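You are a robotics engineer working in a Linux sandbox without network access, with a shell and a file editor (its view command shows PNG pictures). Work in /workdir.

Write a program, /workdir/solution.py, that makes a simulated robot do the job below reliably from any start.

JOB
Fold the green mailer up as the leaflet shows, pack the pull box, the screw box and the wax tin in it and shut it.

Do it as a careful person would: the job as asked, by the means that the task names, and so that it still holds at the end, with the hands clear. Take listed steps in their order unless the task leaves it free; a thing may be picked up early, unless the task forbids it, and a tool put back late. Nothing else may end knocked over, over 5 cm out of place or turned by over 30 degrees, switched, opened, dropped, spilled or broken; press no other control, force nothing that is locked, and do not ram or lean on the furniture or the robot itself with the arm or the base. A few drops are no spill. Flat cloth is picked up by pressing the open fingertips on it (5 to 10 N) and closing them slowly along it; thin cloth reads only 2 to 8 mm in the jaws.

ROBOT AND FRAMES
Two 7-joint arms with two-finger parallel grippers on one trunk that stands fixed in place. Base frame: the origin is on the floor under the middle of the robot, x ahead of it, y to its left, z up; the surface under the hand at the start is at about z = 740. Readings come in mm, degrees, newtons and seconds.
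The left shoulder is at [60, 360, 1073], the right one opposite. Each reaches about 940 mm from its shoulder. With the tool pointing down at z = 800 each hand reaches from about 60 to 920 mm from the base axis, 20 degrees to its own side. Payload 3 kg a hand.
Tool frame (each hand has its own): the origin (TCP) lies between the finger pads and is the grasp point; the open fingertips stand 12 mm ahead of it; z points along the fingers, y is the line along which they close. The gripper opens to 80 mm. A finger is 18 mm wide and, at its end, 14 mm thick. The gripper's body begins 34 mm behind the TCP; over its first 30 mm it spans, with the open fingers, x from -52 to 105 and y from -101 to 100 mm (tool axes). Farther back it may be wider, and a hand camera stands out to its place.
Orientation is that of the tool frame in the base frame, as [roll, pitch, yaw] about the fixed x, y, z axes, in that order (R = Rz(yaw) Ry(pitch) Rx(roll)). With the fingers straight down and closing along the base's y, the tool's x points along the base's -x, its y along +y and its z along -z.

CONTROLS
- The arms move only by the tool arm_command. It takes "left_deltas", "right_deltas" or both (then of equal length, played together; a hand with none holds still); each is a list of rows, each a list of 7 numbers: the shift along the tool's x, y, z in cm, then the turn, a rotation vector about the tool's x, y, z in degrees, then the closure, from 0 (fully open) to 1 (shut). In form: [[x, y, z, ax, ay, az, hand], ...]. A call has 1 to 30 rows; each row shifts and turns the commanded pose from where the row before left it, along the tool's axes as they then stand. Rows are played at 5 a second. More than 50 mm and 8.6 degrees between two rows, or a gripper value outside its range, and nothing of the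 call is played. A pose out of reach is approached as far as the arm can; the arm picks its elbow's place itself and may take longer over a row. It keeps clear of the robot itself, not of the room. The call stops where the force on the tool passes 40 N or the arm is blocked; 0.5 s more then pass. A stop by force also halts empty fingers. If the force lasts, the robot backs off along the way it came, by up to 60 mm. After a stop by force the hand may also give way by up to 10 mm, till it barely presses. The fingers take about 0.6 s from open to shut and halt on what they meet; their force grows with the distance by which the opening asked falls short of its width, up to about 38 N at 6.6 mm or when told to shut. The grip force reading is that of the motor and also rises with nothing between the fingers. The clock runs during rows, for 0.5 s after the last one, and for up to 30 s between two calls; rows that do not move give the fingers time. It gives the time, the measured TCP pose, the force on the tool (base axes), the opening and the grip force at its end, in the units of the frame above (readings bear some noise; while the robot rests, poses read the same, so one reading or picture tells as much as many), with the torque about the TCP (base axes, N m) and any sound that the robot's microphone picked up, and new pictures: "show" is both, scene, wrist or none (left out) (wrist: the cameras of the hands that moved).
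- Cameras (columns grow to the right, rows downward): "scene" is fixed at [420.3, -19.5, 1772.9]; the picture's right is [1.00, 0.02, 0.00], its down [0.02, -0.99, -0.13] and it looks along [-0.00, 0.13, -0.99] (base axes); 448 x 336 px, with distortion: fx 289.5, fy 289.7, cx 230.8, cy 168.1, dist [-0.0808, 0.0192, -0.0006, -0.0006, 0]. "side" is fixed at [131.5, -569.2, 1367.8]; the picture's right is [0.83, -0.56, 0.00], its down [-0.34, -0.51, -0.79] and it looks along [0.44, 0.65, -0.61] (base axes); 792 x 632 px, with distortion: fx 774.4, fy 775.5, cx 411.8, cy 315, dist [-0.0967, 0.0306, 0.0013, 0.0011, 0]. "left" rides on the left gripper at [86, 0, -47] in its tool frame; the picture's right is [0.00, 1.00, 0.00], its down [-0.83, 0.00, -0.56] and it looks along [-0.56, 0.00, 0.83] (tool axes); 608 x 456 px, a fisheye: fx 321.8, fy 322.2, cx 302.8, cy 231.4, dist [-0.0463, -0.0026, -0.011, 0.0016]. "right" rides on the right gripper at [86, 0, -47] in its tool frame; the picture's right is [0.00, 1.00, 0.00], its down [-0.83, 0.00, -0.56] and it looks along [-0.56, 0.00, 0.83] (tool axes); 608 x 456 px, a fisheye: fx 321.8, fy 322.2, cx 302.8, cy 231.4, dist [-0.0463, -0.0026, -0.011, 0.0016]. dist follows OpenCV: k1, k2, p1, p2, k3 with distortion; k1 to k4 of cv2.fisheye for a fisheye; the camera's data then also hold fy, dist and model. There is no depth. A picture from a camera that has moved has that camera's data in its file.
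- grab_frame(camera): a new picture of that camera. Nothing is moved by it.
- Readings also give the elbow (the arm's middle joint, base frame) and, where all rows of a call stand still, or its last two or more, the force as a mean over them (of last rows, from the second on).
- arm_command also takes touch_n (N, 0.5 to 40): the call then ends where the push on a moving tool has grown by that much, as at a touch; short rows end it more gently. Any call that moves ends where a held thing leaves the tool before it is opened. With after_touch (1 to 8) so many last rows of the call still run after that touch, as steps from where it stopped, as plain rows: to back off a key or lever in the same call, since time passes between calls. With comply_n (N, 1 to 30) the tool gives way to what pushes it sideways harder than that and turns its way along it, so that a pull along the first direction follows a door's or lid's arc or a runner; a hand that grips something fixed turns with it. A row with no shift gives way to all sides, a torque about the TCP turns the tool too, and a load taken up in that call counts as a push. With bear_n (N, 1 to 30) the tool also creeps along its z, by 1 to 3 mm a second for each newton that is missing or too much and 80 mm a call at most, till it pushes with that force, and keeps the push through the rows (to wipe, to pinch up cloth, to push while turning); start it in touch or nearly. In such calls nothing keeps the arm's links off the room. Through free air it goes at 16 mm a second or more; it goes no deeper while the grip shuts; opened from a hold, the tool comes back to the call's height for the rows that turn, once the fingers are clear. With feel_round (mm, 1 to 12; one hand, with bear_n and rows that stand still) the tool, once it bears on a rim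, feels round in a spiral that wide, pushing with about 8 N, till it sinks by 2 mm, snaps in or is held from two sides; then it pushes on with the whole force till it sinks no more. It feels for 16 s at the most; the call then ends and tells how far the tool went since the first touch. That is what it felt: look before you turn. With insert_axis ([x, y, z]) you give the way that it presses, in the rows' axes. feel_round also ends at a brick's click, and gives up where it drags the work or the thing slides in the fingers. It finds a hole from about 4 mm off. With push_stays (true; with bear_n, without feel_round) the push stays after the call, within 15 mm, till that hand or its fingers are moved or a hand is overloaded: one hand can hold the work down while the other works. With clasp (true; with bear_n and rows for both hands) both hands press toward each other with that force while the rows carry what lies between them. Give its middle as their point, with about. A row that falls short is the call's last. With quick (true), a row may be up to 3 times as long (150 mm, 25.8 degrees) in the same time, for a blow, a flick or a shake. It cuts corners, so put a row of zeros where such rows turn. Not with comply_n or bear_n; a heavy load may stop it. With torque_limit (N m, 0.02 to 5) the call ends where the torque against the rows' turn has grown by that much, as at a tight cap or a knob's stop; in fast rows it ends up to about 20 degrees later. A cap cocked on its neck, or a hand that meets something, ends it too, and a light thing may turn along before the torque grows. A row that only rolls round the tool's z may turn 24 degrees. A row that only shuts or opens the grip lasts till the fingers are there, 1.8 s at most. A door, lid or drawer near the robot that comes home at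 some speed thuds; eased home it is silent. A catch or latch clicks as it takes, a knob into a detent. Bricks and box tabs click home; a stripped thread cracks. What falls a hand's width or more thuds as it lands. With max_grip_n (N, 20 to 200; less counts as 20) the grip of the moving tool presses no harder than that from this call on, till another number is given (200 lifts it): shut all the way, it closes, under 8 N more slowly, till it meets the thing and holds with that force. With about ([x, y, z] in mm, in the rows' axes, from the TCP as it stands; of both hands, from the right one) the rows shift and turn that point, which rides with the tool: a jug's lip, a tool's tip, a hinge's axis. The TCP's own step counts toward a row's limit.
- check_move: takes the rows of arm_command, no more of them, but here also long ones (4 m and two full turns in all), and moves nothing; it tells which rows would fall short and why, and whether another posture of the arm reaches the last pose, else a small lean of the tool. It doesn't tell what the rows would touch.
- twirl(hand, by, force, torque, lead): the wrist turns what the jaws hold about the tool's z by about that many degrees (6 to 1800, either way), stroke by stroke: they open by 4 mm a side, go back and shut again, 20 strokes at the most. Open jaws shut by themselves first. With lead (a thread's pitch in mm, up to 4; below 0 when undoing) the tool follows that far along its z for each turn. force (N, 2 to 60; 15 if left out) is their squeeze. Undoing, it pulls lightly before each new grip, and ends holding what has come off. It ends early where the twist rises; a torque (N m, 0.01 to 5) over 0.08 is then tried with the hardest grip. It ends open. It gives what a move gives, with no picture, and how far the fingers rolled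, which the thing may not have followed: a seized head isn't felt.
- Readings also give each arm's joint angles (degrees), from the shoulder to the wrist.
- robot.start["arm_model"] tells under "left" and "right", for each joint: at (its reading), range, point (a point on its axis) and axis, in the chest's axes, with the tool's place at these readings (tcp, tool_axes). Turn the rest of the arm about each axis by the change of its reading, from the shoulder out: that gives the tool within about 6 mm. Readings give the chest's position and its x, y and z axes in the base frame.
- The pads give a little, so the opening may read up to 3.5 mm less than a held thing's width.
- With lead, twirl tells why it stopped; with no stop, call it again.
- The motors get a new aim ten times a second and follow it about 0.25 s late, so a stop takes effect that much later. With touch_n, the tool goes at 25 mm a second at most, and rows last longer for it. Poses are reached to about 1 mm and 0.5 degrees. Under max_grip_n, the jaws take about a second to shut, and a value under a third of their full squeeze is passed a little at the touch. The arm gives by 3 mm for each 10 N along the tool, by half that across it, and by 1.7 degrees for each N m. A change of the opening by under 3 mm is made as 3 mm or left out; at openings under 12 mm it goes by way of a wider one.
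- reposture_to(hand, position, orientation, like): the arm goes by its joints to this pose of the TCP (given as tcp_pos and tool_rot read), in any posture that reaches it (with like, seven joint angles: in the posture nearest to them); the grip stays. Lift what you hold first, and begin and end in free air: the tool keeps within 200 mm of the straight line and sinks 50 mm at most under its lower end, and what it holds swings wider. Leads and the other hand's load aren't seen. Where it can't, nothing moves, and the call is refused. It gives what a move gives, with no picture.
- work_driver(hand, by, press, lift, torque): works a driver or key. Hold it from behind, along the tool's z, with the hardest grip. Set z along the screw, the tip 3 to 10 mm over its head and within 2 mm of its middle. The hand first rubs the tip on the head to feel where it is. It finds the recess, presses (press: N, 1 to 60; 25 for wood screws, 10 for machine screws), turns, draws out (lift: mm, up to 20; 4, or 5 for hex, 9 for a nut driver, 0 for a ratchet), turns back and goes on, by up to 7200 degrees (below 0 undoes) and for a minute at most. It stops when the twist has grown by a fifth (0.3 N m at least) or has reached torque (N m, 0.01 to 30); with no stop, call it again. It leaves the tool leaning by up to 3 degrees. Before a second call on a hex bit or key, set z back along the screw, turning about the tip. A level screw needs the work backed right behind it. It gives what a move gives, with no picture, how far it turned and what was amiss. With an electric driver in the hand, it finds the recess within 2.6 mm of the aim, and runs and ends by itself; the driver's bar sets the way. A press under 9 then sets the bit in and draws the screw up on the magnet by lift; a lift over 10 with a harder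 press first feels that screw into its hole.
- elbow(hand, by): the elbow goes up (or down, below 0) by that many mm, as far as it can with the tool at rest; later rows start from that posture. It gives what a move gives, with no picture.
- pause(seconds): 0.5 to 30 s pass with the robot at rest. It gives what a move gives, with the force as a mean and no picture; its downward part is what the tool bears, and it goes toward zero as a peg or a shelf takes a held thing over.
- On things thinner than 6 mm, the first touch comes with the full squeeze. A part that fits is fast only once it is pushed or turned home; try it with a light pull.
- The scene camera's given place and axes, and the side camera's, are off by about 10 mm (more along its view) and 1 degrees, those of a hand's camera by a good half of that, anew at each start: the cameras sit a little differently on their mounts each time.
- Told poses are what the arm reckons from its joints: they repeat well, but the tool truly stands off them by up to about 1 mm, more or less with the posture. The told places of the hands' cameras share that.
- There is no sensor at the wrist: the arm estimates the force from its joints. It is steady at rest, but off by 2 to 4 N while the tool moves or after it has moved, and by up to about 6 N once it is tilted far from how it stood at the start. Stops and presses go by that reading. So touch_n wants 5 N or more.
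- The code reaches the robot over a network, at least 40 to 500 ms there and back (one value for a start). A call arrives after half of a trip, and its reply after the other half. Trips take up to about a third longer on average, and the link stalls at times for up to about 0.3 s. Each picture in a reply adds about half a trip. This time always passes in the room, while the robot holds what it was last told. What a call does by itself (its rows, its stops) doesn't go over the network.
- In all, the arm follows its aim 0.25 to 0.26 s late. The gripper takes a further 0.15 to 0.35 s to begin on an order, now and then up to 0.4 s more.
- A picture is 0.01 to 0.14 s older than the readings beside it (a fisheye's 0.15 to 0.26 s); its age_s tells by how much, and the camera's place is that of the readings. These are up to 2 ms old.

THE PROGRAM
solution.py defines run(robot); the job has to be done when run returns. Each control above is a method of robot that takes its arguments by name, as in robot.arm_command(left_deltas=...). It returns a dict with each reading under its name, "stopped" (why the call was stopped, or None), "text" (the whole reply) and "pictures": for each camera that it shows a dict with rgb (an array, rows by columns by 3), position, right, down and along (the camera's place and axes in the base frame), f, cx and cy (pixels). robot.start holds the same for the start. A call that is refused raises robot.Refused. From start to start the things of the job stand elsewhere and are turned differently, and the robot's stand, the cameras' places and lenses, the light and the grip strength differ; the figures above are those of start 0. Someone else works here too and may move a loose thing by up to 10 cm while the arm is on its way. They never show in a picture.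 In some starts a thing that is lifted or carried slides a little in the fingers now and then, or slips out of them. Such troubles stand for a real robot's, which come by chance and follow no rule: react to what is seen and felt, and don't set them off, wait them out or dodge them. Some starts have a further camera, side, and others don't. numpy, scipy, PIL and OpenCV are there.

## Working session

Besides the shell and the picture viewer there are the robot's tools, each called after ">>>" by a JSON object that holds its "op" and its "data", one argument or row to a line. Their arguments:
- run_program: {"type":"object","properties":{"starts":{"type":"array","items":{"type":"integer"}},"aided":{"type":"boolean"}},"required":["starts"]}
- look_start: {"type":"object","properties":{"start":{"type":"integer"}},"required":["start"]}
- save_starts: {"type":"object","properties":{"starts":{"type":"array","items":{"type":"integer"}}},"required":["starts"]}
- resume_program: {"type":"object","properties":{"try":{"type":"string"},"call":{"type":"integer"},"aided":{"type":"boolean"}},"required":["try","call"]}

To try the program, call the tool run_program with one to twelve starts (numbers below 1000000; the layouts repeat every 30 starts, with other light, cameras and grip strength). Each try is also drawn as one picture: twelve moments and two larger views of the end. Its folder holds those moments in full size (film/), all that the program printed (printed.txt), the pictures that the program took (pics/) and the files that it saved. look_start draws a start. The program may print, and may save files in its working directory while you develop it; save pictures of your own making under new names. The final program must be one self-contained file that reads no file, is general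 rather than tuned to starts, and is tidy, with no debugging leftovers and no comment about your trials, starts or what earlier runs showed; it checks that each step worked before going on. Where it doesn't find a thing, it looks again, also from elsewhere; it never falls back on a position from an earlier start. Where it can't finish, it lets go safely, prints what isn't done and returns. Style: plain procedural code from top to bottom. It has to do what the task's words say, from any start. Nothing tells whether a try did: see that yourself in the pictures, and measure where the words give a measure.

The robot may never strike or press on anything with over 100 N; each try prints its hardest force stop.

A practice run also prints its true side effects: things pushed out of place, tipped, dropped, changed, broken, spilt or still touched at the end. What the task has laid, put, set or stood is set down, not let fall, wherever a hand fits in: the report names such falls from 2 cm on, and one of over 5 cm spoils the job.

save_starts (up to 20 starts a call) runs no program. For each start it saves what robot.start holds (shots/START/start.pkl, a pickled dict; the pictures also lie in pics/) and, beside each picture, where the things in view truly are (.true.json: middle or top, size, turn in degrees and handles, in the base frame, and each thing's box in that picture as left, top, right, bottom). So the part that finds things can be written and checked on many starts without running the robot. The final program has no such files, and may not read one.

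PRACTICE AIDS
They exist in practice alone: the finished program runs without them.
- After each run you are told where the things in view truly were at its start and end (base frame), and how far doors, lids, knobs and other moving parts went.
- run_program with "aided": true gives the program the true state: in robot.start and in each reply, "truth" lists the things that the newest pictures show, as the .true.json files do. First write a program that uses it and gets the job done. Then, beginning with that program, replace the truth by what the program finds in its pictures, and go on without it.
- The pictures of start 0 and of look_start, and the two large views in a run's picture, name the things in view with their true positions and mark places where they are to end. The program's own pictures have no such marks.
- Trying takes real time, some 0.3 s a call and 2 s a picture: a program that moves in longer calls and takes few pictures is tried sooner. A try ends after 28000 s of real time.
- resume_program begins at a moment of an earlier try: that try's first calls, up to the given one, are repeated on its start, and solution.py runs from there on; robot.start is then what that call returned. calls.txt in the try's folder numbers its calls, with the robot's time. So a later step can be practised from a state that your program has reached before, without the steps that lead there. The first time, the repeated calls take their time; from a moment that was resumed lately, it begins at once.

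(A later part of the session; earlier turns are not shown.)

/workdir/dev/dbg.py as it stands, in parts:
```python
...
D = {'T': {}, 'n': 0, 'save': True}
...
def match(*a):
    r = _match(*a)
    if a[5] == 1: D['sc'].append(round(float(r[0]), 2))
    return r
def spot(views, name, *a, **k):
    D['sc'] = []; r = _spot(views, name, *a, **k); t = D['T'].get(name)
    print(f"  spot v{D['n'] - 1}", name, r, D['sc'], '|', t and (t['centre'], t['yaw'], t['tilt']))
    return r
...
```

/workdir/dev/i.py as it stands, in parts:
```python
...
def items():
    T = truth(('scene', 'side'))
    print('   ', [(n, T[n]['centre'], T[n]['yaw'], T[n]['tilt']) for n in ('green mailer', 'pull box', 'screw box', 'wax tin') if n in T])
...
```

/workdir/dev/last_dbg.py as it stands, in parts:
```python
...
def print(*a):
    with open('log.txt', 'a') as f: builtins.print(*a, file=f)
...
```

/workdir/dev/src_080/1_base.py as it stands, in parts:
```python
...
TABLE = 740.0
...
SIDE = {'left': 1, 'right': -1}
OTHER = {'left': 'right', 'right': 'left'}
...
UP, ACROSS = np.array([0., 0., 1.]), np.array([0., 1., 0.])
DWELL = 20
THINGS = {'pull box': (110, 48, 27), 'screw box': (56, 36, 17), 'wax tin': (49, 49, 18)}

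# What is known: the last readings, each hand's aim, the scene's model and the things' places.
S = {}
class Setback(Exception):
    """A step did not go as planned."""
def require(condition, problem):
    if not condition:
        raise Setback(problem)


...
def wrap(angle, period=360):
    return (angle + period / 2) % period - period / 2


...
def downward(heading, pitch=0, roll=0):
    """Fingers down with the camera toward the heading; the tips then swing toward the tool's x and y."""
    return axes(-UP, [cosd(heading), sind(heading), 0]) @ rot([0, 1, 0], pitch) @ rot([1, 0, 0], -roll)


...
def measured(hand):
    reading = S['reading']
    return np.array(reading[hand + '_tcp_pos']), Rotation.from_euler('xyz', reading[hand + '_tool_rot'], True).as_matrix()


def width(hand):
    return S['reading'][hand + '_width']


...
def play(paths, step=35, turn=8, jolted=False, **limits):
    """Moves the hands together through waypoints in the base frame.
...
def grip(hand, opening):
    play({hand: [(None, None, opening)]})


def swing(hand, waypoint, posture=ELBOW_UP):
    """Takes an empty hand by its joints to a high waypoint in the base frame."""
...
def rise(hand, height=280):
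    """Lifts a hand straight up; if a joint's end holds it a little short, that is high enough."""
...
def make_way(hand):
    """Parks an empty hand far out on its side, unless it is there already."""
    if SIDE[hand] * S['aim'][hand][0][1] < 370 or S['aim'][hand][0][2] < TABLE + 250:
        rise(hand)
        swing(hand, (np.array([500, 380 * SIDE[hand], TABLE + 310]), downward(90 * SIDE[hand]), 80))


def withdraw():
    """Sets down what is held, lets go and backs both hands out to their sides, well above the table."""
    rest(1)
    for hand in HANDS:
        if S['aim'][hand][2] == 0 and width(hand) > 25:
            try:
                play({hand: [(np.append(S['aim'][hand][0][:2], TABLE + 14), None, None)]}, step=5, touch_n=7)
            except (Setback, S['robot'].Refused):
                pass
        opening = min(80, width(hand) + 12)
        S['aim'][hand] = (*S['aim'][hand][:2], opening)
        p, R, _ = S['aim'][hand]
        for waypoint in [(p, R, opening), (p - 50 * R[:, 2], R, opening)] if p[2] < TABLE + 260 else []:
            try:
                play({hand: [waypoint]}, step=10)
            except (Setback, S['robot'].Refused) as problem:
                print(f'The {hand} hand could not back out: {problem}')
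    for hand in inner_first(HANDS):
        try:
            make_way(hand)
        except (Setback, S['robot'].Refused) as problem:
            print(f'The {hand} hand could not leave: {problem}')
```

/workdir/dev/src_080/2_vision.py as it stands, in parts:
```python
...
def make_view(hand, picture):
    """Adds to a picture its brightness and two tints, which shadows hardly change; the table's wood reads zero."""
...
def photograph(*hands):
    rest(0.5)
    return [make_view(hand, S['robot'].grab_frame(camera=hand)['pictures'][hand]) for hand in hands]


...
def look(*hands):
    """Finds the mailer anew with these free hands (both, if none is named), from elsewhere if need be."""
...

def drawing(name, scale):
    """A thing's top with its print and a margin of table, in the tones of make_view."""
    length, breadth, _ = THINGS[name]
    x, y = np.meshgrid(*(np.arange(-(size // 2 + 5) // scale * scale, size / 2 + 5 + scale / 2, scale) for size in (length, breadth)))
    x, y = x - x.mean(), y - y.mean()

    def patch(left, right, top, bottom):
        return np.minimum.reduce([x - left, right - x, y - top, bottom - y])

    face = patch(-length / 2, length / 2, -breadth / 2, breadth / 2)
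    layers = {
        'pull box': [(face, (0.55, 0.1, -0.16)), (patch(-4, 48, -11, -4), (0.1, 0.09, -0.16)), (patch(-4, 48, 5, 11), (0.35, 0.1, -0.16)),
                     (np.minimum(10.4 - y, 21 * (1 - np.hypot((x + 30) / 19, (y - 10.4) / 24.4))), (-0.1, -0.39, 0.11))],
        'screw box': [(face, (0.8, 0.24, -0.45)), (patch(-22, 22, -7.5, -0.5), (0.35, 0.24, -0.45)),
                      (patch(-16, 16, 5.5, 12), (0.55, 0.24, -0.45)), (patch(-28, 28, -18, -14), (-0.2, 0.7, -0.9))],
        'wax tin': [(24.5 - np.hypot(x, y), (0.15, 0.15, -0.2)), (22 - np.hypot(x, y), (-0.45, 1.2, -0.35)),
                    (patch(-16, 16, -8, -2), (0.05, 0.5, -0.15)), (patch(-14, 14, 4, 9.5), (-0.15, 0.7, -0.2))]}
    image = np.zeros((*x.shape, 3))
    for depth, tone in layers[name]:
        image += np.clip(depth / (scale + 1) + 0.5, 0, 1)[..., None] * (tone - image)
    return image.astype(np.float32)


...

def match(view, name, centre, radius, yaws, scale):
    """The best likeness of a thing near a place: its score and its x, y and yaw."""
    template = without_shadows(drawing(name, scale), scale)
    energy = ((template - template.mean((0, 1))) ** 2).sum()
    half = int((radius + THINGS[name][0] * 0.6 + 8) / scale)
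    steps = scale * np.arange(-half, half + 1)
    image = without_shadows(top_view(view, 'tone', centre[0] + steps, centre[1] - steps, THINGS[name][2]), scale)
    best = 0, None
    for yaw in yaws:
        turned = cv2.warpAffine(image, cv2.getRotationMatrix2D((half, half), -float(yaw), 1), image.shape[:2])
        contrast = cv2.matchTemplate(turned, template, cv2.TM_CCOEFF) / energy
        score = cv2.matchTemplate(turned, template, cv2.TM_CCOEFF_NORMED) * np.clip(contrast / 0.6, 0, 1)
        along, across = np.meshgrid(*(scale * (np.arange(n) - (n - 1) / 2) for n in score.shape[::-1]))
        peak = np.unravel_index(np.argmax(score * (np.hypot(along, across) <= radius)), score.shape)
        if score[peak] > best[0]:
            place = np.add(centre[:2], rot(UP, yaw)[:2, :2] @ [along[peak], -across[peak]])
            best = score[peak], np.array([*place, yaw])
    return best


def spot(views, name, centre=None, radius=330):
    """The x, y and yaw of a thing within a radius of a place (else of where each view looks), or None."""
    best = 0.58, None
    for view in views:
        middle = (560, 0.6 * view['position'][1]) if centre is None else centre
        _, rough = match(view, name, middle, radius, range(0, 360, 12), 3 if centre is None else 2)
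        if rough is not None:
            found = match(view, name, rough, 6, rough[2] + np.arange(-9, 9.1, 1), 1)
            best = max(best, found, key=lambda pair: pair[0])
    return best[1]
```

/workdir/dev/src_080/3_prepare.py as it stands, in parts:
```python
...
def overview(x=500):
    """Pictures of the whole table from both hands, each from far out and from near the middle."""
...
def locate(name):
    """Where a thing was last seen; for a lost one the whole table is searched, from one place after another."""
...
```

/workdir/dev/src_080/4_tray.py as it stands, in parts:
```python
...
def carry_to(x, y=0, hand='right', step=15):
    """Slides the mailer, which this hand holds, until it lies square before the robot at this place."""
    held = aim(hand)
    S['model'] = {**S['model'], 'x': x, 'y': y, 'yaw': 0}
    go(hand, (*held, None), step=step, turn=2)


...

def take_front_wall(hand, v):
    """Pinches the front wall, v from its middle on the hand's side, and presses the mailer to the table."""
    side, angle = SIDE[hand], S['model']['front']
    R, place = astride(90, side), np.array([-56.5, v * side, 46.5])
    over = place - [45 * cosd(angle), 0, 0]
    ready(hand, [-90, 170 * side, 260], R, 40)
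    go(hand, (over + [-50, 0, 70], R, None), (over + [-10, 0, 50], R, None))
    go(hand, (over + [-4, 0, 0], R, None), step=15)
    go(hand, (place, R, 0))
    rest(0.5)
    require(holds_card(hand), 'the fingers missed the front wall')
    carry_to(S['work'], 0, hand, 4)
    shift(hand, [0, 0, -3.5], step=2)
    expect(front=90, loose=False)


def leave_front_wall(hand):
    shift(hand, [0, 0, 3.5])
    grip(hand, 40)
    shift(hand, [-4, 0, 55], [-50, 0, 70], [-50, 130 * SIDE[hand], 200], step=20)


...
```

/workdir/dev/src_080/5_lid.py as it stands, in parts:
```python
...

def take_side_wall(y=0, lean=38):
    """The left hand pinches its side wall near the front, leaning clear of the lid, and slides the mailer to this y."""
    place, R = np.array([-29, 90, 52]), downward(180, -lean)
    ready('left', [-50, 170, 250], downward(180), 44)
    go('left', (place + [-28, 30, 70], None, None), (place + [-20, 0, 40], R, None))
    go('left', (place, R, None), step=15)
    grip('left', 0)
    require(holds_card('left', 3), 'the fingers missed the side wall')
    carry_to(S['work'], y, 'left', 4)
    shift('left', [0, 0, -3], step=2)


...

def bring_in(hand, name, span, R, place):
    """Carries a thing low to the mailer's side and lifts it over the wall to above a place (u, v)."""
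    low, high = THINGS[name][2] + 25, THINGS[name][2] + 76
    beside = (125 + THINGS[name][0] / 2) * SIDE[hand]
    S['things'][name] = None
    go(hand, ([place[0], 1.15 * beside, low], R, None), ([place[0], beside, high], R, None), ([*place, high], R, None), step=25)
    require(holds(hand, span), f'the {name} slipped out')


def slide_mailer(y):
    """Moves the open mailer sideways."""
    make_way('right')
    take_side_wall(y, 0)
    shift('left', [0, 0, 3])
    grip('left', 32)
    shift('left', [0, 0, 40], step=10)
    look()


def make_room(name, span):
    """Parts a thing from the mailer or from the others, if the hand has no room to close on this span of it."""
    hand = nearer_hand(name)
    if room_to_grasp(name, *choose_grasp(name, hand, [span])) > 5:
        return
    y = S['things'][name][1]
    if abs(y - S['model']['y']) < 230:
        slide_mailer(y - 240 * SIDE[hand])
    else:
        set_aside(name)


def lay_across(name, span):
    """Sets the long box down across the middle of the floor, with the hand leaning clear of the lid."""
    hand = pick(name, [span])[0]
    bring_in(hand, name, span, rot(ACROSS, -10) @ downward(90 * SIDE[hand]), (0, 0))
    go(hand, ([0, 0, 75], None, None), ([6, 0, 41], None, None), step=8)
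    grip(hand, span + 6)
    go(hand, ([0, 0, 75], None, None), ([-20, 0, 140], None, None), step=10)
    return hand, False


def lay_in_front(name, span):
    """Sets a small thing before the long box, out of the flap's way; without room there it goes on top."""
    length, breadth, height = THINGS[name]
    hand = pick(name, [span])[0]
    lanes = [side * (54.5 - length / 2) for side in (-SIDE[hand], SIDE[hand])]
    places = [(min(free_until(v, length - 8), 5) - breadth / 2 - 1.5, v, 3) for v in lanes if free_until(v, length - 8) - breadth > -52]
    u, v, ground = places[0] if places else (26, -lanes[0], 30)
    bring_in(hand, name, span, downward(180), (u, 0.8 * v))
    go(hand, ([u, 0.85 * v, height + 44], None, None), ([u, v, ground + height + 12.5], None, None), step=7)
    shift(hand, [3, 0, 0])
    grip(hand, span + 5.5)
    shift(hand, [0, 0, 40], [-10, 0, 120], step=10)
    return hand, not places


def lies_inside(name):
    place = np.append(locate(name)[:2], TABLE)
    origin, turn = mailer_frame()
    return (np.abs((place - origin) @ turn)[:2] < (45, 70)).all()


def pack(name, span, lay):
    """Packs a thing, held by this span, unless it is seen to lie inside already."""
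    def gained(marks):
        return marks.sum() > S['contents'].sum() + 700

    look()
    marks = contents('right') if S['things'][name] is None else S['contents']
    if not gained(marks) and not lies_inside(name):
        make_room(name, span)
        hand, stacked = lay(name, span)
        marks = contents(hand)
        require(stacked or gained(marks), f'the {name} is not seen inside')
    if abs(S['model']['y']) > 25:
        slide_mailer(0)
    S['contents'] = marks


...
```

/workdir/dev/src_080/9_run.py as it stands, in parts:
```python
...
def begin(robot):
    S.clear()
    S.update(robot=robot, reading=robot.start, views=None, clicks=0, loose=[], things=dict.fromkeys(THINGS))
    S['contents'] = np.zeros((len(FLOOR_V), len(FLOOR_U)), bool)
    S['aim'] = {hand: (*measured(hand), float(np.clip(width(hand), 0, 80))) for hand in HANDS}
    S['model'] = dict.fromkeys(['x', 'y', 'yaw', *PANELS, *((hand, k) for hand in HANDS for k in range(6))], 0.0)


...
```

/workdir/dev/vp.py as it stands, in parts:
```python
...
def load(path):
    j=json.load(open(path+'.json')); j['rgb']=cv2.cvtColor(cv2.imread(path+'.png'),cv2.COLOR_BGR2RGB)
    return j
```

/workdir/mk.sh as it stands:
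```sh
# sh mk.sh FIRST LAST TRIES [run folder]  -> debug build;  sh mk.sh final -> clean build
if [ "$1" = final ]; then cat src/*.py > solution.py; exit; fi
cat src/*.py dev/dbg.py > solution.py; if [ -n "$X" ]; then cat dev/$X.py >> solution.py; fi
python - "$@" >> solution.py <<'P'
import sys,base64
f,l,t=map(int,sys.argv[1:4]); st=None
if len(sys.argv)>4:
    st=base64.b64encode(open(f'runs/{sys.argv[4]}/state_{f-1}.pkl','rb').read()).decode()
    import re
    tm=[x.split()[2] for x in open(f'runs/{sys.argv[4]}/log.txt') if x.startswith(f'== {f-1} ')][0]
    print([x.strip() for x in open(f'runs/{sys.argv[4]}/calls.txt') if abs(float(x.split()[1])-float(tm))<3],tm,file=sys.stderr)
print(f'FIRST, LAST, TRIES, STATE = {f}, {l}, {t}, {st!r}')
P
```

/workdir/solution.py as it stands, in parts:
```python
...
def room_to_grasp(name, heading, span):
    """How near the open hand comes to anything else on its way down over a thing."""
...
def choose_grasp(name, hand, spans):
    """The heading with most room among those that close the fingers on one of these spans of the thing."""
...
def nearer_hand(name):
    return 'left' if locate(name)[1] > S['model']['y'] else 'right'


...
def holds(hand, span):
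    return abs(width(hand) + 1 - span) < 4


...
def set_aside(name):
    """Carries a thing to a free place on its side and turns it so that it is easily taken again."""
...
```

```bash
cd /workdir; grep -n -B3 -A3 "passed its limit" runs/084_start116/log.txt | cut -c1-260; python - <<'P'
import re,glob,collections
M=collections.defaultdict(list)
for f in sorted(glob.glob('/workdir/runs/084_*/log.txt')):
    best={}
    for l in open(f):
        m=re.match(r'\s+\d+ (\w+:\d+) ',l)
        if m:
            F=max(map(int,re.findall(r' F(\d+)',l)),default=0); best[m[1]]=max(best.get(m[1],0),F)
    for k,v in best.items(): M[k].append(v)
for k,v in M.items():
    if max(v)>=24: print(k,v)
P
grep -h "fit v" runs/084_*/log.txt | awk '{print $3}' | sort | uniq -c | head -12; grep -h TEXT runs/084_*/log.txt | grep -v "heard" | cut -c1-130 | head -30
```

```text
29-  99 set_aside:747 r(282.3,-162.1,30.4) w0.0 F2 
30-Could not clear the space round it: stopped in row 4 (right hand): the held thing left the tool; the commanded pose is now the measured one ['run:1460', 'clear_space:757', 'set_aside:747', 'play:1441', 'play:150', 'require:33']
31-  101 withdraw:236 r(282.4,-162.3,30.4) w0.0 F1 
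32:  TEXT 101.8 stopped in row 1 (right hand): the force on the tool passed its limit at 40 N (the readings are from after the stop); the commanded pose is now the measured one
33-  102 withdraw:248 r(282.7,-162.2,30.5) w6.1 F1 
34-  103 withdraw:248 r(282.4,-162.3,30.4) w11.9 F1 
35-  105 withdraw:248 r(282.2,-162.2,80.2) w11.9 F2 
--
93-  237 lift_front_edge:811 l(79.4,-16.4,17.5) w79.6 F19 r(-84.4,-63.4,14.1) w76.8 F9 
94-  239 lift_front_edge:813 l(79.8,-16.5,17.5) w79.6 F18 r(-75.7,-63.4,14.0) w77.5 F12 
95-  240 lift_front_edge:816 l(82.1,-16.3,17.5) w79.6 F15 r(-72.8,-63.3,13.8) w77.9 F16 
96:  TEXT 241.6 stopped in row 3 (left hand): the force on the tool passed its limit at 40 N (the readings are from after the stop); the commanded pose is now the measured one
97-  242 lift_front_edge:817 l(82.2,-16.3,17.8) w79.9 F5 r(-71.4,-63.0,14.2) w75.8 F2 
98-  243 lift_front_edge:817 l(82.3,-16.5,17.4) w79.6 F18 r(-71.5,-63.2,14.1) w75.8 F2 
99-  250 lift_front_edge:817 l(82.4,-16.6,17.4) w79.6 F18 r(-61.9,-64.7,59.4) w75.8 F2 
      1 q=0.73
      3 q=0.77
      2 q=0.78
      2 q=0.81
      2 q=0.82
      1 q=0.84
      4 q=0.85
      1 q=0.86
      4 q=0.88
      1 q=0.89
      2 q=0.90
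      4 q=0.91
  TEXT 1155.2 stopped in row 4 (right hand): the held thing left the tool; the commanded pose is now the measured one
  TEXT 126.9 stopped in row 5 (left hand): the held thing left the tool; the commanded pose is now the measured one
  TEXT 155.0 stopped in row 7 (left hand): the held thing left the tool; the commanded pose is now the measured one
  TEXT 99.2 stopped in row 4 (right hand): the held thing left the tool; the commanded pose is now the measured one
  TEXT 101.8 stopped in row 1 (right hand): the force on the tool passed its limit at 40 N (the readings are from after the stop);
  TEXT 241.6 stopped in row 3 (left hand): the force on the tool passed its limit at 40 N (the readings are from after the stop); 
```

```bash
cd /workdir; cat dev/ed.py; python - <<'P'
import sys; sys.path.insert(0,'dev')
def sub(f,a,b):
    p='src/'+f; s=open(p).read(); assert s.count(a)==1,(f,a,s.count(a)); open(p,'w').write(s.replace(a,b))
sub('1_base.py',"""'wax tin': (49, 49, 18)}
""","""'wax tin': (49, 49, 18)}
LIES = ('face up', 'face down', 'on its side')
""")
sub('1_base.py',"opening = min(80, width(hand) + 12)","opening = min(80, width(hand) + 12) if width(hand) > 1 else 0")
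sub('2_vision.py','''def drawing(name, scale):
    """A thing's top with its print and a margin of table, in the tones of make_view."""
    length, breadth, _ = THINGS[name]
''','''def extent(name, lie):
    length, breadth, height = THINGS[name]
    return (length, height, breadth) if lie == 'on its side' else (length, breadth, height)


def drawing(name, lie, scale):
    """A thing from above with a margin of table, in the tones of make_view; only its face is printed."""
    length, breadth, _ = extent(name, lie)
''')
sub('2_vision.py',"""(-0.15, 0.7, -0.2))]}
    image = np.zeros((*x.shape, 3))
    for depth, tone in layers[name]:
""","""(-0.15, 0.7, -0.2))]}[name]
    image = np.zeros((*x.shape, 3))
    for depth, tone in {'face up': layers, 'face down': layers[:1], 'on its side': [(face, layers[0][1])]}[lie]:
""")
sub('2_vision.py',"def match(view, name, centre, radius, yaws, scale):","def match(view, name, lie, centre, radius, yaws, scale):")
sub('2_vision.py',"drawing(name, scale), scale)","drawing(name, lie, scale), scale)")
sub('2_vision.py',"centre[1] - steps, THINGS[name][2])","centre[1] - steps, extent(name, lie)[2])")
s=open('src/2_vision.py').read(); i=s.index('def spot(')
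open('src/2_vision.py','w').write(s[:i]+'''def spot(views, name, centre=None, radius=330, lies=None):
    """The x, y and yaw of a thing within a radius of a place (else of where each view looks), or None.

    It is taken to lie as it did, unless other ways to lie are given; the one that fits best is noted."""
    best = 0.58, None, S['lies'][name]
    for view in views:
        middle = (560, 0.6 * view['position'][1]) if centre is None else centre
        for lie in lies or [S['lies'][name]]:
            _, rough = match(view, name, lie, middle, radius, range(0, 360, 12), 3 if centre is None else 2)
            if rough is not None:
                found = match(view, name, lie, rough, 6, rough[2] + np.arange(-9, 9.1, 1), 1)
                best = max(best, (*found, lie), key=lambda option: option[0])
    _, place, S['lies'][name] = best
    return place


''')
sub('4_tray.py','''def take_front_wall(hand, v):
    """Pinches the front wall, v from its middle on the hand's side, and presses the mailer to the table."""''','''def take_front_wall(hand, v, y=0):
    """Pinches the front wall, v from its middle on the hand's side, slides the mailer to this y and presses it down."""''')
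sub('4_tray.py',"    carry_to(S['work'], 0, hand, 4)\n","    carry_to(S['work'], y, hand, 4)\n")
sub('5_lid.py','''def take_side_wall(y=0, lean=38):
    """The left hand pinches its side wall near the front, leaning clear of the lid, and slides the mailer to this y."""
    place, R = np.array([-29, 90, 52]), downward(180, -lean)''','''def take_side_wall():
    """The left hand pinches its side wall near the front, leaning clear of the lid, and presses the mailer down."""
    place, R = np.array([-29, 90, 52]), downward(180, -38)''')
sub('5_lid.py',"carry_to(S['work'], y, 'left', 4)","carry_to(S['work'], 0, 'left', 4)")
s=open('src/5_lid.py').read(); i=s.index('def bring_in('); j=s.index('def lay_across(')
open('src/5_lid.py','w').write(s[:i]+'''def bring_in(hand, name, span, R, place):
    """Carries a thing low to the mailer's side, lifts it over the wall and dips it in above a place (u, v)."""
    low, high, dipped = THINGS[name][2] + np.array([25, 76, 47])
    beside = (125 + THINGS[name][0] / 2) * SIDE[hand]
    S['things'][name] = None
    try:
        go(hand, ([place[0], 1.15 * beside, low], R, None), ([place[0], beside, high], R, None),
           ([*place, high], R, None), ([*place, dipped], R, None), step=25)
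        require(holds(hand, span), f'the {name} slipped out')
    except Setback:
        S['fell'][name] = measured(hand)[0]
        raise


def slide_mailer(y):
    """Draws the open mailer sideways by its front wall."""
    hand = 'left' if y > S['model']['y'] else 'right'
    make_way(OTHER[hand])
    take_front_wall(hand, 26, y)
    leave_front_wall(hand)
    look()


def topple(name):
    """Pushes over a thing that stands on its side, away from the mailer; returns where it should then lie."""
    (x, y, yaw), hand = S['things'][name], nearer_hand(name)
    heading = 90 * SIDE[hand] + wrap(yaw, 180)
    top, away = np.array([x, y, TABLE + THINGS[name][1] + 2]), downward(heading)[:, 0]
    play({hand: [(top - 45 * away + 120 * UP, downward(heading), 0), (top - 45 * away, None, None)]}, step=20)
    play({hand: [(top + 15 * away, None, None), (top + 60 * UP, None, None)]}, step=6)
    return top + 35 * away


def recover(name):
    """Draws the mailer away from where a thing fell, so that it leans on nothing, and sees that it lies flat."""
    place = S['fell'][name]
    hand = 'left' if place[1] > S['model']['y'] else 'right'
    if abs(place[1] - S['model']['y']) < 200:
        slide_mailer(place[1] - 240 * SIDE[hand])
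    make_way(OTHER[hand])
    for _ in range(6):
        rise(hand, 200)
        swing(hand, (np.array([max(place[0] + 86, 400), place[1], TABLE + 200]), downward(180), 80))
        S['things'][name] = seen = spot(photograph(hand), name, place, 110, LIES)
        if seen is not None and np.linalg.norm(seen[:2] - place[:2]) > 20:
            place = seen
        elif seen is not None and S['lies'][name] == 'on its side':
            place = topple(name)
        else:
            break
    del S['fell'][name]


def make_room(name, span):
    """Parts a thing from the mailer or from the others, if the hand has no room to close on this span of it."""
    hand = nearer_hand(name)
    if room_to_grasp(name, *choose_grasp(name, hand, [span])) > 5:
        return
    y = S['things'][name][1]
    if abs(y - S['model']['y']) < 230:
        slide_mailer(y - 240 * SIDE[hand])
    else:
        set_aside(name)


'''+s[j:])
sub('5_lid.py',"go(hand, ([0, 0, 75], None, None), ([6, 0, 41], None, None), step=8)","go(hand, ([6, 0, 41], None, None), step=8)")
sub('5_lid.py',"""    bring_in(hand, name, span, downward(180), (u, 0.8 * v))
    go(hand, ([u, 0.85 * v, height + 44], None, None), ([u, v, ground + height + 12.5], None, None), step=7)""","""    bring_in(hand, name, span, downward(180), (u, 0.85 * v))
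    go(hand, ([u, v, ground + height + 12.5], None, None), step=7)""")
sub('5_lid.py',"""    if not gained(marks) and not lies_inside(name):
""","""    if not gained(marks) and name in S['fell']:
        recover(name)
    if not gained(marks) and not lies_inside(name):
""")
sub('9_run.py',"""loose=[], things=dict.fromkeys(THINGS))
""","""loose=[])
    S.update(things=dict.fromkeys(THINGS), lies=dict.fromkeys(THINGS, 'face up'), fell={})
""")
p='dev/dbg.py'; s=open(p).read()
s=s.replace("if a[5] == 1: D['sc'].append(round(float(r[0]), 2))","if a[6] == 1: D['sc'].append(round(float(r[0]), 2))").replace("name, r, D['sc'], '|'","name, r, S['lies'][name], D['sc'], '|'"); open(p,'w').write(s)
P
cat > dev/x9.py <<'P'

import inspect
VS = dict(zip(THINGS, __VS__))
_go9 = go
def go(hand, *w, **k):
    f = inspect.currentframe().f_back
    if f.f_code.co_name == 'bring_in' and VS[f.f_locals['name']]:
        name = f.f_locals['name']; V = VS[name].pop(0); s = SIDE[hand]
        _go9(hand, w[0], w[1], ([w[2][0][0], V * s + 0 * S['model']['y'], w[2][0][2]], None, None), **k)
        grip(hand, f.f_locals['span'] + 10)
        raise Setback('forced drop')
    return _go9(hand, *w, **k)
P
cat > dev/mk9.sh <<'P'
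sed "s/__VS__/$1/" dev/x9.py > dev/x9_.py; X=x9_ sh mk.sh 10 14 3 ${2:-064_start13} 2>&1 | cut -c1-200
P
sh dev/mk9.sh "([110], [104], [104])"; python -m pyflakes solution.py 2>/dev/null | head -5
```

```text
def sub(f,a,b):
    f='src/'+f if '/' not in f else f
    s=open(f).read(); assert s.count(a)==1,(f,a,s.count(a)); open(f,'w').write(s.replace(a,b))
['355 935.3 s arm_command', '356 936.6 s pause', '357 936.9 s grab_frame', '358 937.3 s grab_frame', '359 939.5 s reposture_to'] 936.6
```

>>> {"op": "resume_program", "data": {
  "try": "064_start13",
  "call": 358,
  "aided": true
}}

```text
start 13: the program ran to its end; ended at 1578 s after 339 calls; force stops 0; side effects: none; picture: runs/085_start13/film.png
truly, at the start (base frame, mm): green mailer middle [383.0, -53.0, 741.0], turned -120.0 degrees; pull box middle [515.0, 230.0, 753.0], turned 38.0 degrees; green mailer inside top [387.0, -54.0, 743.0], turned -120.0 degrees; screw box middle [454.0, -373.0, 748.0], turned -109.0 degrees; wax tin middle [529.0, -337.0, 749.0], turned -79.0 degrees; green mailer left inner wall middle [477.0, 111.0, 741.0], turned to 0.0 degrees (shut 90.0, open 0.0); green mailer left wall top middle [461.0, 83.0, 741.0], turned to 0.0 degrees (shut 90.0, open 0.0); green mailer right lid wing middle [480.0, -228.0, 741.0], turned to 0.0 degrees (shut 90.0, open 0.0); green mailer left outer wall middle [445.0, 54.0, 741.0], turned to -0.0 degrees (shut 90.0, open 0.0); green mailer left back ear middle [514.0, 5.0, 741.0], turned to 0.0 degrees (shut 90.0, open 0.0); green mailer tuck flap middle [601.0, -178.0, 741.0], turned to -0.0 degrees (shut 90.0, open 0.0); green mailer left front ear middle [367.0, 89.0, 741.0], turned to -0.0 degrees (shut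 90.0, open 0.0); green mailer lid middle [531.0, -137.0, 741.0], turned to -0.0 degrees (shut 90.0, open 0.0); green mailer left lid wing middle [584.0, -48.0, 741.0], turned to 0.0 degrees (shut 90.0, open 0.0); green mailer right back ear middle [400.0, -194.0, 741.0], turned to 0.0 degrees (shut 90.0, open 0.0); green mailer back wall middle [458.0, -95.0, 741.0], turned to -0.0 degrees (shut 90.0, open 0.0)
truly, at the end (base frame, mm): green mailer middle [449.0, -1.0, 741.0], turned -89.0 degrees; pull box middle [479.0, -1.0, 756.0], turned -89.0 degrees; green mailer inside top [453.0, -1.0, 743.0], turned -89.0 degrees; screw box middle [435.0, 25.0, 751.0], turned 92.0 degrees; green mailer right wall top middle [450.0, -91.0, 800.0], turned to 92.5 degrees (shut 90.0, open 0.0); green mailer left wall top middle [448.0, 89.0, 800.0], turned to 91.3 degrees (shut 90.0, open 0.0); green mailer right outer wall middle [451.0, -95.0, 771.0], turned to 89.5 degrees (shut 90.0, open 0.0); green mailer left outer wall middle [448.0, 92.0, 771.0], turned to 89.5 degrees (shut 90.0, open 0.0); green mailer right lid wing middle [451.0, -84.0, 776.0], turned to 89.0 degrees (shut 90.0, open 0.0); green mailer right inner wall middle [450.0, -88.0, 771.0], turned to 86.8 degrees (shut 90.0, open 0.0); green mailer left lid wing middle [449.0, 81.0, 777.0], turned to 89.0 degrees (shut 90.0, open 0.0); green mailer left inner wall middle [448.0, 85.0, 771.0], turned to 88.0 degrees (shut 90.0, open 0.0); green mailer lid middle [450.0, -1.0, 798.0], turned to 91.4 degrees (shut 90.0, open 0.0); green mailer tuck flap middle [395.0, -2.0, 770.0], turned to 88.2 degrees (shut 90.0, open 0.0); green mailer front wall middle [392.0, -2.0, 771.0], turned to 89.3 degrees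 (shut 90.0, open 0.0); green mailer back wall middle [505.0, 0.0, 771.0], turned to 91.1 degrees (shut 90.0, open 0.0)
truly, parts that move: green mailer left inner wall turns from 90 (shut) to 0 (open) degrees: 0 at the start, 0 to 88.4 on the way, 88 at the end; green mailer left wall top turns from 90 (shut) to 0 (open) degrees: 0 at the start, 0 to 92.6 on the way, 91.3 at the end; green mailer right lid wing turns from 90 (shut) to 0 (open) degrees: 0 at the start, 0 to 89 on the way, 89 at the end; green mailer left outer wall turns from 90 (shut) to 0 (open) degrees: -0 at the start, -0 to 89.7 on the way, 89.5 at the end; green mailer left back ear turns from 90 (shut) to 0 (open) degrees: 0 at the start, 0 to 89.5 on the way, 89.5 at the end; green mailer tuck flap turns from 90 (shut) to 0 (open) degrees: -0 at the start, -0 to 104.2 on the way, 88.2 at the end; green mailer left front ear turns from 90 (shut) to 0 (open) degrees: -0 at the start, -0 to 89.5 on the way, 89.5 at the end; green mailer lid turns from 90 (shut) to 0 (open) degrees: -0 at the start, -60.1 to 91.4 on the way, 91.4 at the end
Could not pack the pull box: forced drop
Could not pack the screw box: forced drop
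Could not pack the wax tin: forced drop
ok
```

```bash
cd /workdir; grep "spot\|Could\|contents \|^==\|TEXT" runs/085_start13/log.txt | cut -c1-200; cat > dev/vs.py <<'P'
import sys,pickle
from PIL import Image
r=sys.argv[1]; idx=sys.argv[2:]; n=3
W=Image.new('RGB',(440*n,330*((len(idx)+n-1)//n)))
for i,k in enumerate(idx):
    rr,k=k.split(':') if ':' in k else (r,k)
    W.paste(Image.fromarray(pickle.load(open(f'runs/{rr}/v{int(k):03d}.pkl','rb'))['pic']['rgb']).crop((84,0,524,330)),(440*(i%n),330*(i//n)))
W.save('view/a.png')
P
```

```text
  spot v102 pull box [520. 440.  -1.] face up [0.92] | ([519.0, 440.0, 753.0], -1.0, 0)
Could not pack the pull box: forced drop ['run:1507', 'pack:1311', 'lay_across:1272', 'bring_in:1210', 'go:1525']
  contents 0 {'pull box': [6.0, 121.0, 51.0], 'screw box': [-11.0, -478.0, 8.0], 'wax tin': [88.0, -440.0, 9.0]}
  spot v108 pull box [456.4 108.9 270. ] face up [0.94, 0.49, 0.32] | ([455.0, 109.0, 753.0], -90.0, 0)
  spot v109 pull box [456.4 108.9 271. ] face up [0.91] | ([455.0, 109.0, 753.0], -90.0, 0)
  contents 5866 {'pull box': [10.0, 1.0, 16.0], 'screw box': [-14.0, -350.0, 8.0], 'wax tin': [85.0, -311.0, 9.0]}
== 10 1102.5
  contents 5882 {'pull box': [10.0, 1.0, 16.0], 'screw box': [-14.0, -479.0, 8.0], 'wax tin': [85.0, -440.0, 9.0]}
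  contents 5993 {'pull box': [28.0, 1.0, 16.0], 'screw box': [-20.0, -479.0, 8.0], 'wax tin': [79.0, -440.0, 9.0]}
== 11 1123.5
  spot v117 screw box [ 439.2 -479.8  269. ] face up [0.86] | ([440.0, -479.0, 748.0], -90.0, 0)
Could not pack the screw box: forced drop ['run:1507', 'pack:1311', 'lay_in_front:1286', 'bring_in:1210', 'go:1525']
  contents 5951 {'pull box': [28.0, 1.0, 16.0], 'screw box': [-18.0, -143.0, 8.0], 'wax tin': [79.0, -440.0, 9.0]}
  spot v123 screw box [ 443.4 -142.7  269. ] face down [0.74, 0.93, 0.67] | ([443.0, -143.0, 748.0], 89.0, 180)
  spot v124 screw box [ 444.3 -142.8  269. ] face down [0.76, 0.94, 0.66] | ([443.0, -143.0, 748.0], 89.0, 180)
  spot v125 screw box [ 443.2 -142.7   89. ] face down [0.83] | ([443.0, -143.0, 748.0], 89.0, 180)
  contents 8138 {'pull box': [28.0, 1.0, 16.0], 'screw box': [-15.0, 27.0, 11.0], 'wax tin': [87.0, -576.0, 9.0]}
== 12 1299.5
  spot v129 wax tin [ 540. -440.  281.] face up [0.96] | ([539.0, -440.0, 749.0], -79.0, 0)
Could not pack the wax tin: forced drop ['run:1507', 'pack:1311', 'lay_in_front:1286', 'bring_in:1210', 'go:1525']
  contents 8106 {'pull box': [28.0, 1.0, 16.0], 'screw box': [-15.0, 27.0, 11.0], 'wax tin': [-34.0, -232.0, 9.0]}
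  spot v135 wax tin None face up [0.17, 0.3, 0.42] | ([418.0, -232.0, 749.0], -169.0, 0)
  spot v139 wax tin [ 417.9 -231.3  189. ] face up [0.27, 0.73, 0.36, 0.88] | ([418.0, -232.0, 749.0], -169.0, 0)
  spot v140 wax tin [ 419.  -232.1  190. ] face up [0.94] | ([418.0, -232.0, 749.0], -169.0, 0)
  contents 10454 {'pull box': [27.0, 1.0, 16.0], 'screw box': [-16.0, 27.0, 11.0], 'wax tin': [-24.0, -29.0, 12.0]}
== 13 1483.3
== 14 1577.0
```

```bash
cd /workdir; cat > dev/mk9.sh <<'P'
sed "s/__VS__/$1/" dev/x9.py > dev/x9_.py; X=x9_ sh mk.sh ${3:-10} ${4:-14} 3 ${2:-064_start13} 2>&1 | cut -c1-200
P
sh dev/mk9.sh "([], [], [100, 108, 97, 112, 102])" 085_start13 13 13
```

```text
['559 1298.2 s reposture_to', '560 1299.5 s pause', '561 1299.7 s grab_frame', '562 1300.1 s grab_frame', '563 1302.3 s reposture_to'] 1299.5
```

>>> {"op": "resume_program", "data": {
  "try": "085_start13",
  "call": 562,
  "aided": true
}}

```text
start 13: the program ran to its end; ended at 1718 s after 235 calls; force stops 0; side effects: wax tin was dropped, not set down; wax tin was let fall 6 cm into its place; picture: runs/086_start13/film.png
truly, at the start (base frame, mm): green mailer middle [383.0, -53.0, 741.0], turned -120.0 degrees; pull box middle [515.0, 230.0, 753.0], turned 38.0 degrees; green mailer inside top [387.0, -54.0, 743.0], turned -120.0 degrees; screw box middle [454.0, -373.0, 748.0], turned -109.0 degrees; wax tin middle [529.0, -337.0, 749.0], turned -79.0 degrees; green mailer left inner wall middle [477.0, 111.0, 741.0], turned to 0.0 degrees (shut 90.0, open 0.0); green mailer left wall top middle [461.0, 83.0, 741.0], turned to 0.0 degrees (shut 90.0, open 0.0); green mailer right lid wing middle [480.0, -228.0, 741.0], turned to 0.0 degrees (shut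 90.0, open 0.0); green mailer left outer wall middle [445.0, 54.0, 741.0], turned to -0.0 degrees (shut 90.0, open 0.0); green mailer left back ear middle [514.0, 5.0, 741.0], turned to 0.0 degrees (shut 90.0, open 0.0); green mailer tuck flap middle [601.0, -178.0, 741.0], turned to -0.0 degrees (shut 90.0, open 0.0); green mailer left front ear middle [367.0, 89.0, 741.0], turned to -0.0 degrees (shut 90.0, open 0.0); green mailer lid middle [531.0, -137.0, 741.0], turned to -0.0 degrees (shut 90.0, open 0.0); green mailer left lid wing middle [584.0, -48.0, 741.0], turned to 0.0 degrees (shut 90.0, open 0.0); green mailer right back ear middle [400.0, -194.0, 741.0], turned to 0.0 degrees (shut 90.0, open 0.0); green mailer back wall middle [458.0, -95.0, 741.0], turned to -0.0 degrees (shut 90.0, open 0.0)
truly, at the end (base frame, mm): green mailer middle [451.0, 416.0, 741.0], turned -90.0 degrees; pull box middle [481.0, 416.0, 756.0], turned -91.0 degrees; green mailer inside top [455.0, 416.0, 743.0], turned -90.0 degrees; screw box middle [438.0, 443.0, 751.0], turned 90.0 degrees; wax tin middle [432.0, 277.0, 749.0], turned -48.0 degrees; green mailer left lid wing middle [546.0, 499.0, 847.0], turned to 87.9 degrees (shut 90.0, open 0.0); green mailer left wall top middle [451.0, 506.0, 800.0], turned to 91.5 degrees (shut 90.0, open 0.0); green mailer left outer wall middle [451.0, 510.0, 771.0], turned to 89.5 degrees (shut 90.0, open 0.0); green mailer left inner wall middle [451.0, 502.0, 771.0], turned to 87.8 degrees (shut 90.0, open 0.0); green mailer tuck flap middle [604.0, 416.0, 880.0], turned to 60.1 degrees (shut 90.0, open 0.0); green mailer lid middle [556.0, 416.0, 827.0], turned to -60.3 degrees (shut 90.0, open 0.0); green mailer back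 wall middle [508.0, 416.0, 771.0], turned to 89.6 degrees (shut 90.0, open 0.0); green mailer front wall middle [394.0, 416.0, 771.0], turned to 90.1 degrees (shut 90.0, open 0.0); green mailer right lid wing middle [546.0, 333.0, 847.0], turned to 88.3 degrees (shut 90.0, open 0.0); green mailer right wall top middle [451.0, 326.0, 800.0], turned to 92.4 degrees (shut 90.0, open 0.0); green mailer right inner wall middle [451.0, 330.0, 771.0], turned to 86.9 degrees (shut 90.0, open 0.0)
truly, parts that move: green mailer left inner wall turns from 90 (shut) to 0 (open) degrees: 0 at the start, 0 to 87.8 on the way, 87.8 at the end; green mailer left wall top turns from 90 (shut) to 0 (open) degrees: 0 at the start, 0 to 92 on the way, 91.5 at the end; green mailer right lid wing turns from 90 (shut) to 0 (open) degrees: 0 at the start, 0 to 88.5 on the way, 88.3 at the end; green mailer left outer wall turns from 90 (shut) to 0 (open) degrees: -0 at the start, -0 to 89.5 on the way, 89.5 at the end; green mailer left back ear turns from 90 (shut) to 0 (open) degrees: 0 at the start, 0 to 89.5 on the way, 89.5 at the end; green mailer tuck flap turns from 90 (shut) to 0 (open) degrees: -0 at the start, -0 to 60.2 on the way, 60.1 at the end; green mailer left front ear turns from 90 (shut) to 0 (open) degrees: -0 at the start, -0 to 89.5 on the way, 89.5 at the end; green mailer lid turns from 90 (shut) to 0 (open) degrees: -0 at the start, -60.3 to -0 on the way, -60.3 at the end
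Could not pack the wax tin: forced drop
Could not pack the wax tin: forced drop
Could not pack the wax tin: forced drop
Could not pack the wax tin: forced drop
Could not pack the wax tin: out of reach
Could not pack the wax tin: out of reach
Could not pack the wax tin: out of reach
Could not pack the wax tin: out of reach
```

```bash
cd /workdir; grep "spot\|Could\|contents \|^==\|TEXT" runs/086_start13/log.txt | sed "s/{.*'wax tin'/{tin/" | cut -c1-150
```

```text
  spot v102 wax tin [ 540. -440.  280.] face up [0.95] | ([539.0, -440.0, 749.0], -79.0, 0)
Could not pack the wax tin: forced drop ['run:1507', 'pack:1311', 'lay_in_front:1286', 'bring_in:1210', 'go:1525']
  contents 8013 {tin: [-22.0, -251.0, 9.0]}
  spot v108 wax tin None face up [0.01, 0.07, 0.22] | ([430.0, -251.0, 749.0], -116.0, 0)
  spot v112 wax tin [ 430.3 -252.   244. ] face up [0.27, 0.82, 0.33, 0.87] | ([430.0, -251.0, 749.0], -116.0, 0)
  spot v113 wax tin [ 430.8 -251.1  244. ] face up [0.95] | ([430.0, -251.0, 749.0], -116.0, 0)
Could not pack the wax tin: forced drop ['run:1507', 'pack:1311', 'lay_in_front:1286', 'bring_in:1210', 'go:1525']
  contents 8202 {tin: [-21.0, -160.0, 9.0]}
  spot v119 wax tin [431.4 -19.3 280. ] face down [0.23, 0.9, 0.42] | ([431.0, -20.0, 749.0], 149.0, 180)
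  spot v120 wax tin [431.4 -20.3 177. ] face down [0.29, 0.93, 0.42] | ([431.0, -20.0, 749.0], 149.0, 180)
  spot v121 wax tin [431.4 -20.3  87. ] face down [0.89] | ([431.0, -20.0, 749.0], 149.0, 180)
Could not pack the wax tin: forced drop ['run:1507', 'pack:1311', 'lay_in_front:1286', 'bring_in:1210', 'go:1525']
  contents 8146 {tin: [-26.0, -218.0, 9.0]}
  spot v127 wax tin [427.7  60.1   5. ] face down [0.17, 0.77, 0.45] | ([427.0, 55.0, 749.0], 119.0, 180)
  spot v128 wax tin [428.   54.5  51. ] face down [0.27, 0.91, 0.41] | ([427.0, 55.0, 749.0], 119.0, 180)
  spot v129 wax tin [427.1  54.9 333. ] face down [0.89] | ([427.0, 55.0, 749.0], 119.0, 180)
Could not pack the wax tin: forced drop ['run:1507', 'pack:1311', 'lay_in_front:1286', 'bring_in:1210', 'go:1525']
  TEXT 1655.6 right hand out of reach, approached as far as the arm can: row 6 (row 6: the arm is stretched; short by 14.0 mm and 6.0 degrees) [61.5, 
Could not pack the wax tin: out of reach ['run:1507', 'pack:1306', 'contents:1192', 'go:1526', 'go:183', 'go_both:178', 'play:1488', 'play:151', 'requ
  TEXT 1659.7 right hand out of reach, approached as far as the arm can: row 2 (row 2: the arm is stretched; short by 10.0 mm and 0.0 degrees) [61.6, 
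  TEXT 1672.9 right hand out of reach, approached as far as the arm can: row 6 (row 6: the arm is stretched; short by 14.0 mm and 6.0 degrees) [61.5, 
Could not pack the wax tin: out of reach ['run:1507', 'pack:1306', 'contents:1192', 'go:1526', 'go:183', 'go_both:178', 'play:1488', 'play:151', 'requ
  TEXT 1676.8 right hand out of reach, approached as far as the arm can: row 2 (row 2: the arm is stretched; short by 10.0 mm and 0.0 degrees) [61.6, 
  TEXT 1678.0 right hand out of reach, approached as far as the arm can: row 1 (row 1: the arm is stretched; short by 10.0 mm and 0.0 degrees) [61.6, 
  TEXT 1691.4 right hand out of reach, approached as far as the arm can: row 6 (row 6: the arm is stretched; short by 14.0 mm and 6.0 degrees) [60.1, 
Could not pack the wax tin: out of reach ['run:1507', 'pack:1306', 'contents:1192', 'go:1526', 'go:183', 'go_both:178', 'play:1488', 'play:151', 'requ
  TEXT 1695.3 right hand out of reach, approached as far as the arm can: row 2 (row 2: the arm is stretched; short by 10.0 mm and 0.0 degrees) [60.1, 
  TEXT 1696.4 right hand out of reach, approached as far as the arm can: row 1 (row 1: the arm is stretched; short by 9.0 mm and 0.0 degrees) [60.1, -
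  TEXT 1708.5 right hand out of reach, approached as far as the arm can: row 6 (row 6: the arm is stretched; short by 14.0 mm and 6.0 degrees) [60.1, 
Could not pack the wax tin: out of reach ['run:1507', 'pack:1306', 'contents:1192', 'go:1526', 'go:183', 'go_both:178', 'play:1488', 'play:151', 'requ
  TEXT 1712.5 right hand out of reach, approached as far as the arm can: row 2 (row 2: the arm is stretched; short by 10.0 mm and 0.0 degrees) [60.1, 
```

```bash
cd /workdir; python - <<'P'
import sys; sys.path.insert(0,'dev')
from ed import sub
sub('2_vision.py',"""    It is taken to lie as it did, unless other ways to lie are given; the one that fits best is noted.""","""    It may lie face up or as it last did, unless other ways are given; the one that fits best is noted.""")
sub('2_vision.py',"for lie in lies or [S['lies'][name]]:","for lie in lies or {'face up', S['lies'][name]}:")
s=open('src/5_lid.py').read(); i=s.index('def recover('); j=s.index('def lay_across(')
open('src/5_lid.py','w').write(s[:i]+'''def recover(name):
    """Draws the mailer away from where a thing fell, so that it leans on nothing, and sees that it lies flat."""
    place = S['fell'][name]
    hand = 'left' if place[1] > S['model']['y'] else 'right'
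    if abs(place[1] - S['model']['y']) < 200:
        slide_mailer(place[1] - 240 * SIDE[hand])
    seen = spot(overview(), name, place + 70 * SIDE[hand] * ACROSS, 190, LIES)
    place = place if seen is None else seen
    make_way(OTHER[hand])
    for _ in range(3):
        rise(hand, 220)
        swing(hand, (np.array([max(place[0] + 70, 400), place[1], TABLE + 220]), downward(180), 80))
        S['things'][name] = spot(photograph(hand), name, place, 90, LIES)
        if S['things'][name] is None or S['lies'][name] != 'on its side':
            del S['fell'][name]
            return
        place = topple(name)
    raise Setback(f'the {name} does not lie flat')


def make_room(name, span):
    """Gives the hand room to close on this span of a thing, and has the mailer stand in the middle."""
    hand, y = nearer_hand(name), locate(name)[1]
    cramped = room_to_grasp(name, *choose_grasp(name, hand, [span])) < 5
    if cramped and abs(y - S['model']['y']) < 230:
        slide_mailer(y - 240 * SIDE[hand])
    if cramped or (abs(S['model']['y']) > 25 and SIDE[hand] * y < 300):
        set_aside(name)
    if abs(S['model']['y']) > 25:
        slide_mailer(0)


'''+s[j:])
sub('5_lid.py',"""    if abs(S['model']['y']) > 25:
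        slide_mailer(0)
    S['contents'] = marks""","""    S['contents'] = marks""")
P
python dev/restate.py 080_start99 12 | cut -c1-30; tail -12 runs/080_start99/calls.txt | tr '\n' ';'; sed -n 500,530p runs/080_start99/calls.txt | tr '\n' ';'
cat > dev/x10.py <<'P'

_pack = pack
def pack(*a):
    if not D.get('w'): D['w'] = 1; withdraw(); S['fell']['wax tin'] = np.array([435., -95, 830])
    return _pack(*a)
STEPS = [(t, pack if s is _pack else s, a) for t, s, a in STEPS]
P
X=x10 sh mk.sh 13 14 3 080_start99 2>/dev/null
```

```text
1.0 450 [np.float64(-2.8), np.
719 1421.2 s reposture_to;720 1422.2 s pause;721 1422.3 s grab_frame;722 1422.4 s grab_frame;723 1427.5 s reposture_to;724 1432.9 s reposture_to;725 1434.0 s pause;726 1434.0 s grab_frame;727 1434.1 s grab_frame;728 1437.6 s pause;729 1442.1 s reposture_to;730 1446.7 s reposture_to;500 1068.5 s pause;501 1068.6 s grab_frame;502 1068.7 s grab_frame;503 1072.9 s reposture_to;504 1075.1 s reposture_to;505 1076.2 s pause;506 1076.2 s grab_frame;507 1076.3 s grab_frame;508 1081.9 s reposture_to;509 1087.4 s reposture_to;510 1088.5 s pause;511 1088.5 s grab_frame;512 1088.6 s grab_frame;513 1092.0 s pause;514 1096.6 s reposture_to;515 1101.1 s reposture_to;516 1103.3 s reposture_to;517 1104.8 s reposture_to;518 1105.9 s pause;519 1105.9 s grab_frame;520 1106.0 s grab_frame;521 1108.4 s reposture_to;522 1111.4 s arm_command;523 1112.5 s pause;524 1112.5 s grab_frame;525 1113.6 s reposture_to;526 1114.8 s arm_command;527 1117.9 s reposture_to;528 1118.9 s pause;529 1119.0 s grab_frame;530 1119.1 s grab_frame;
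```

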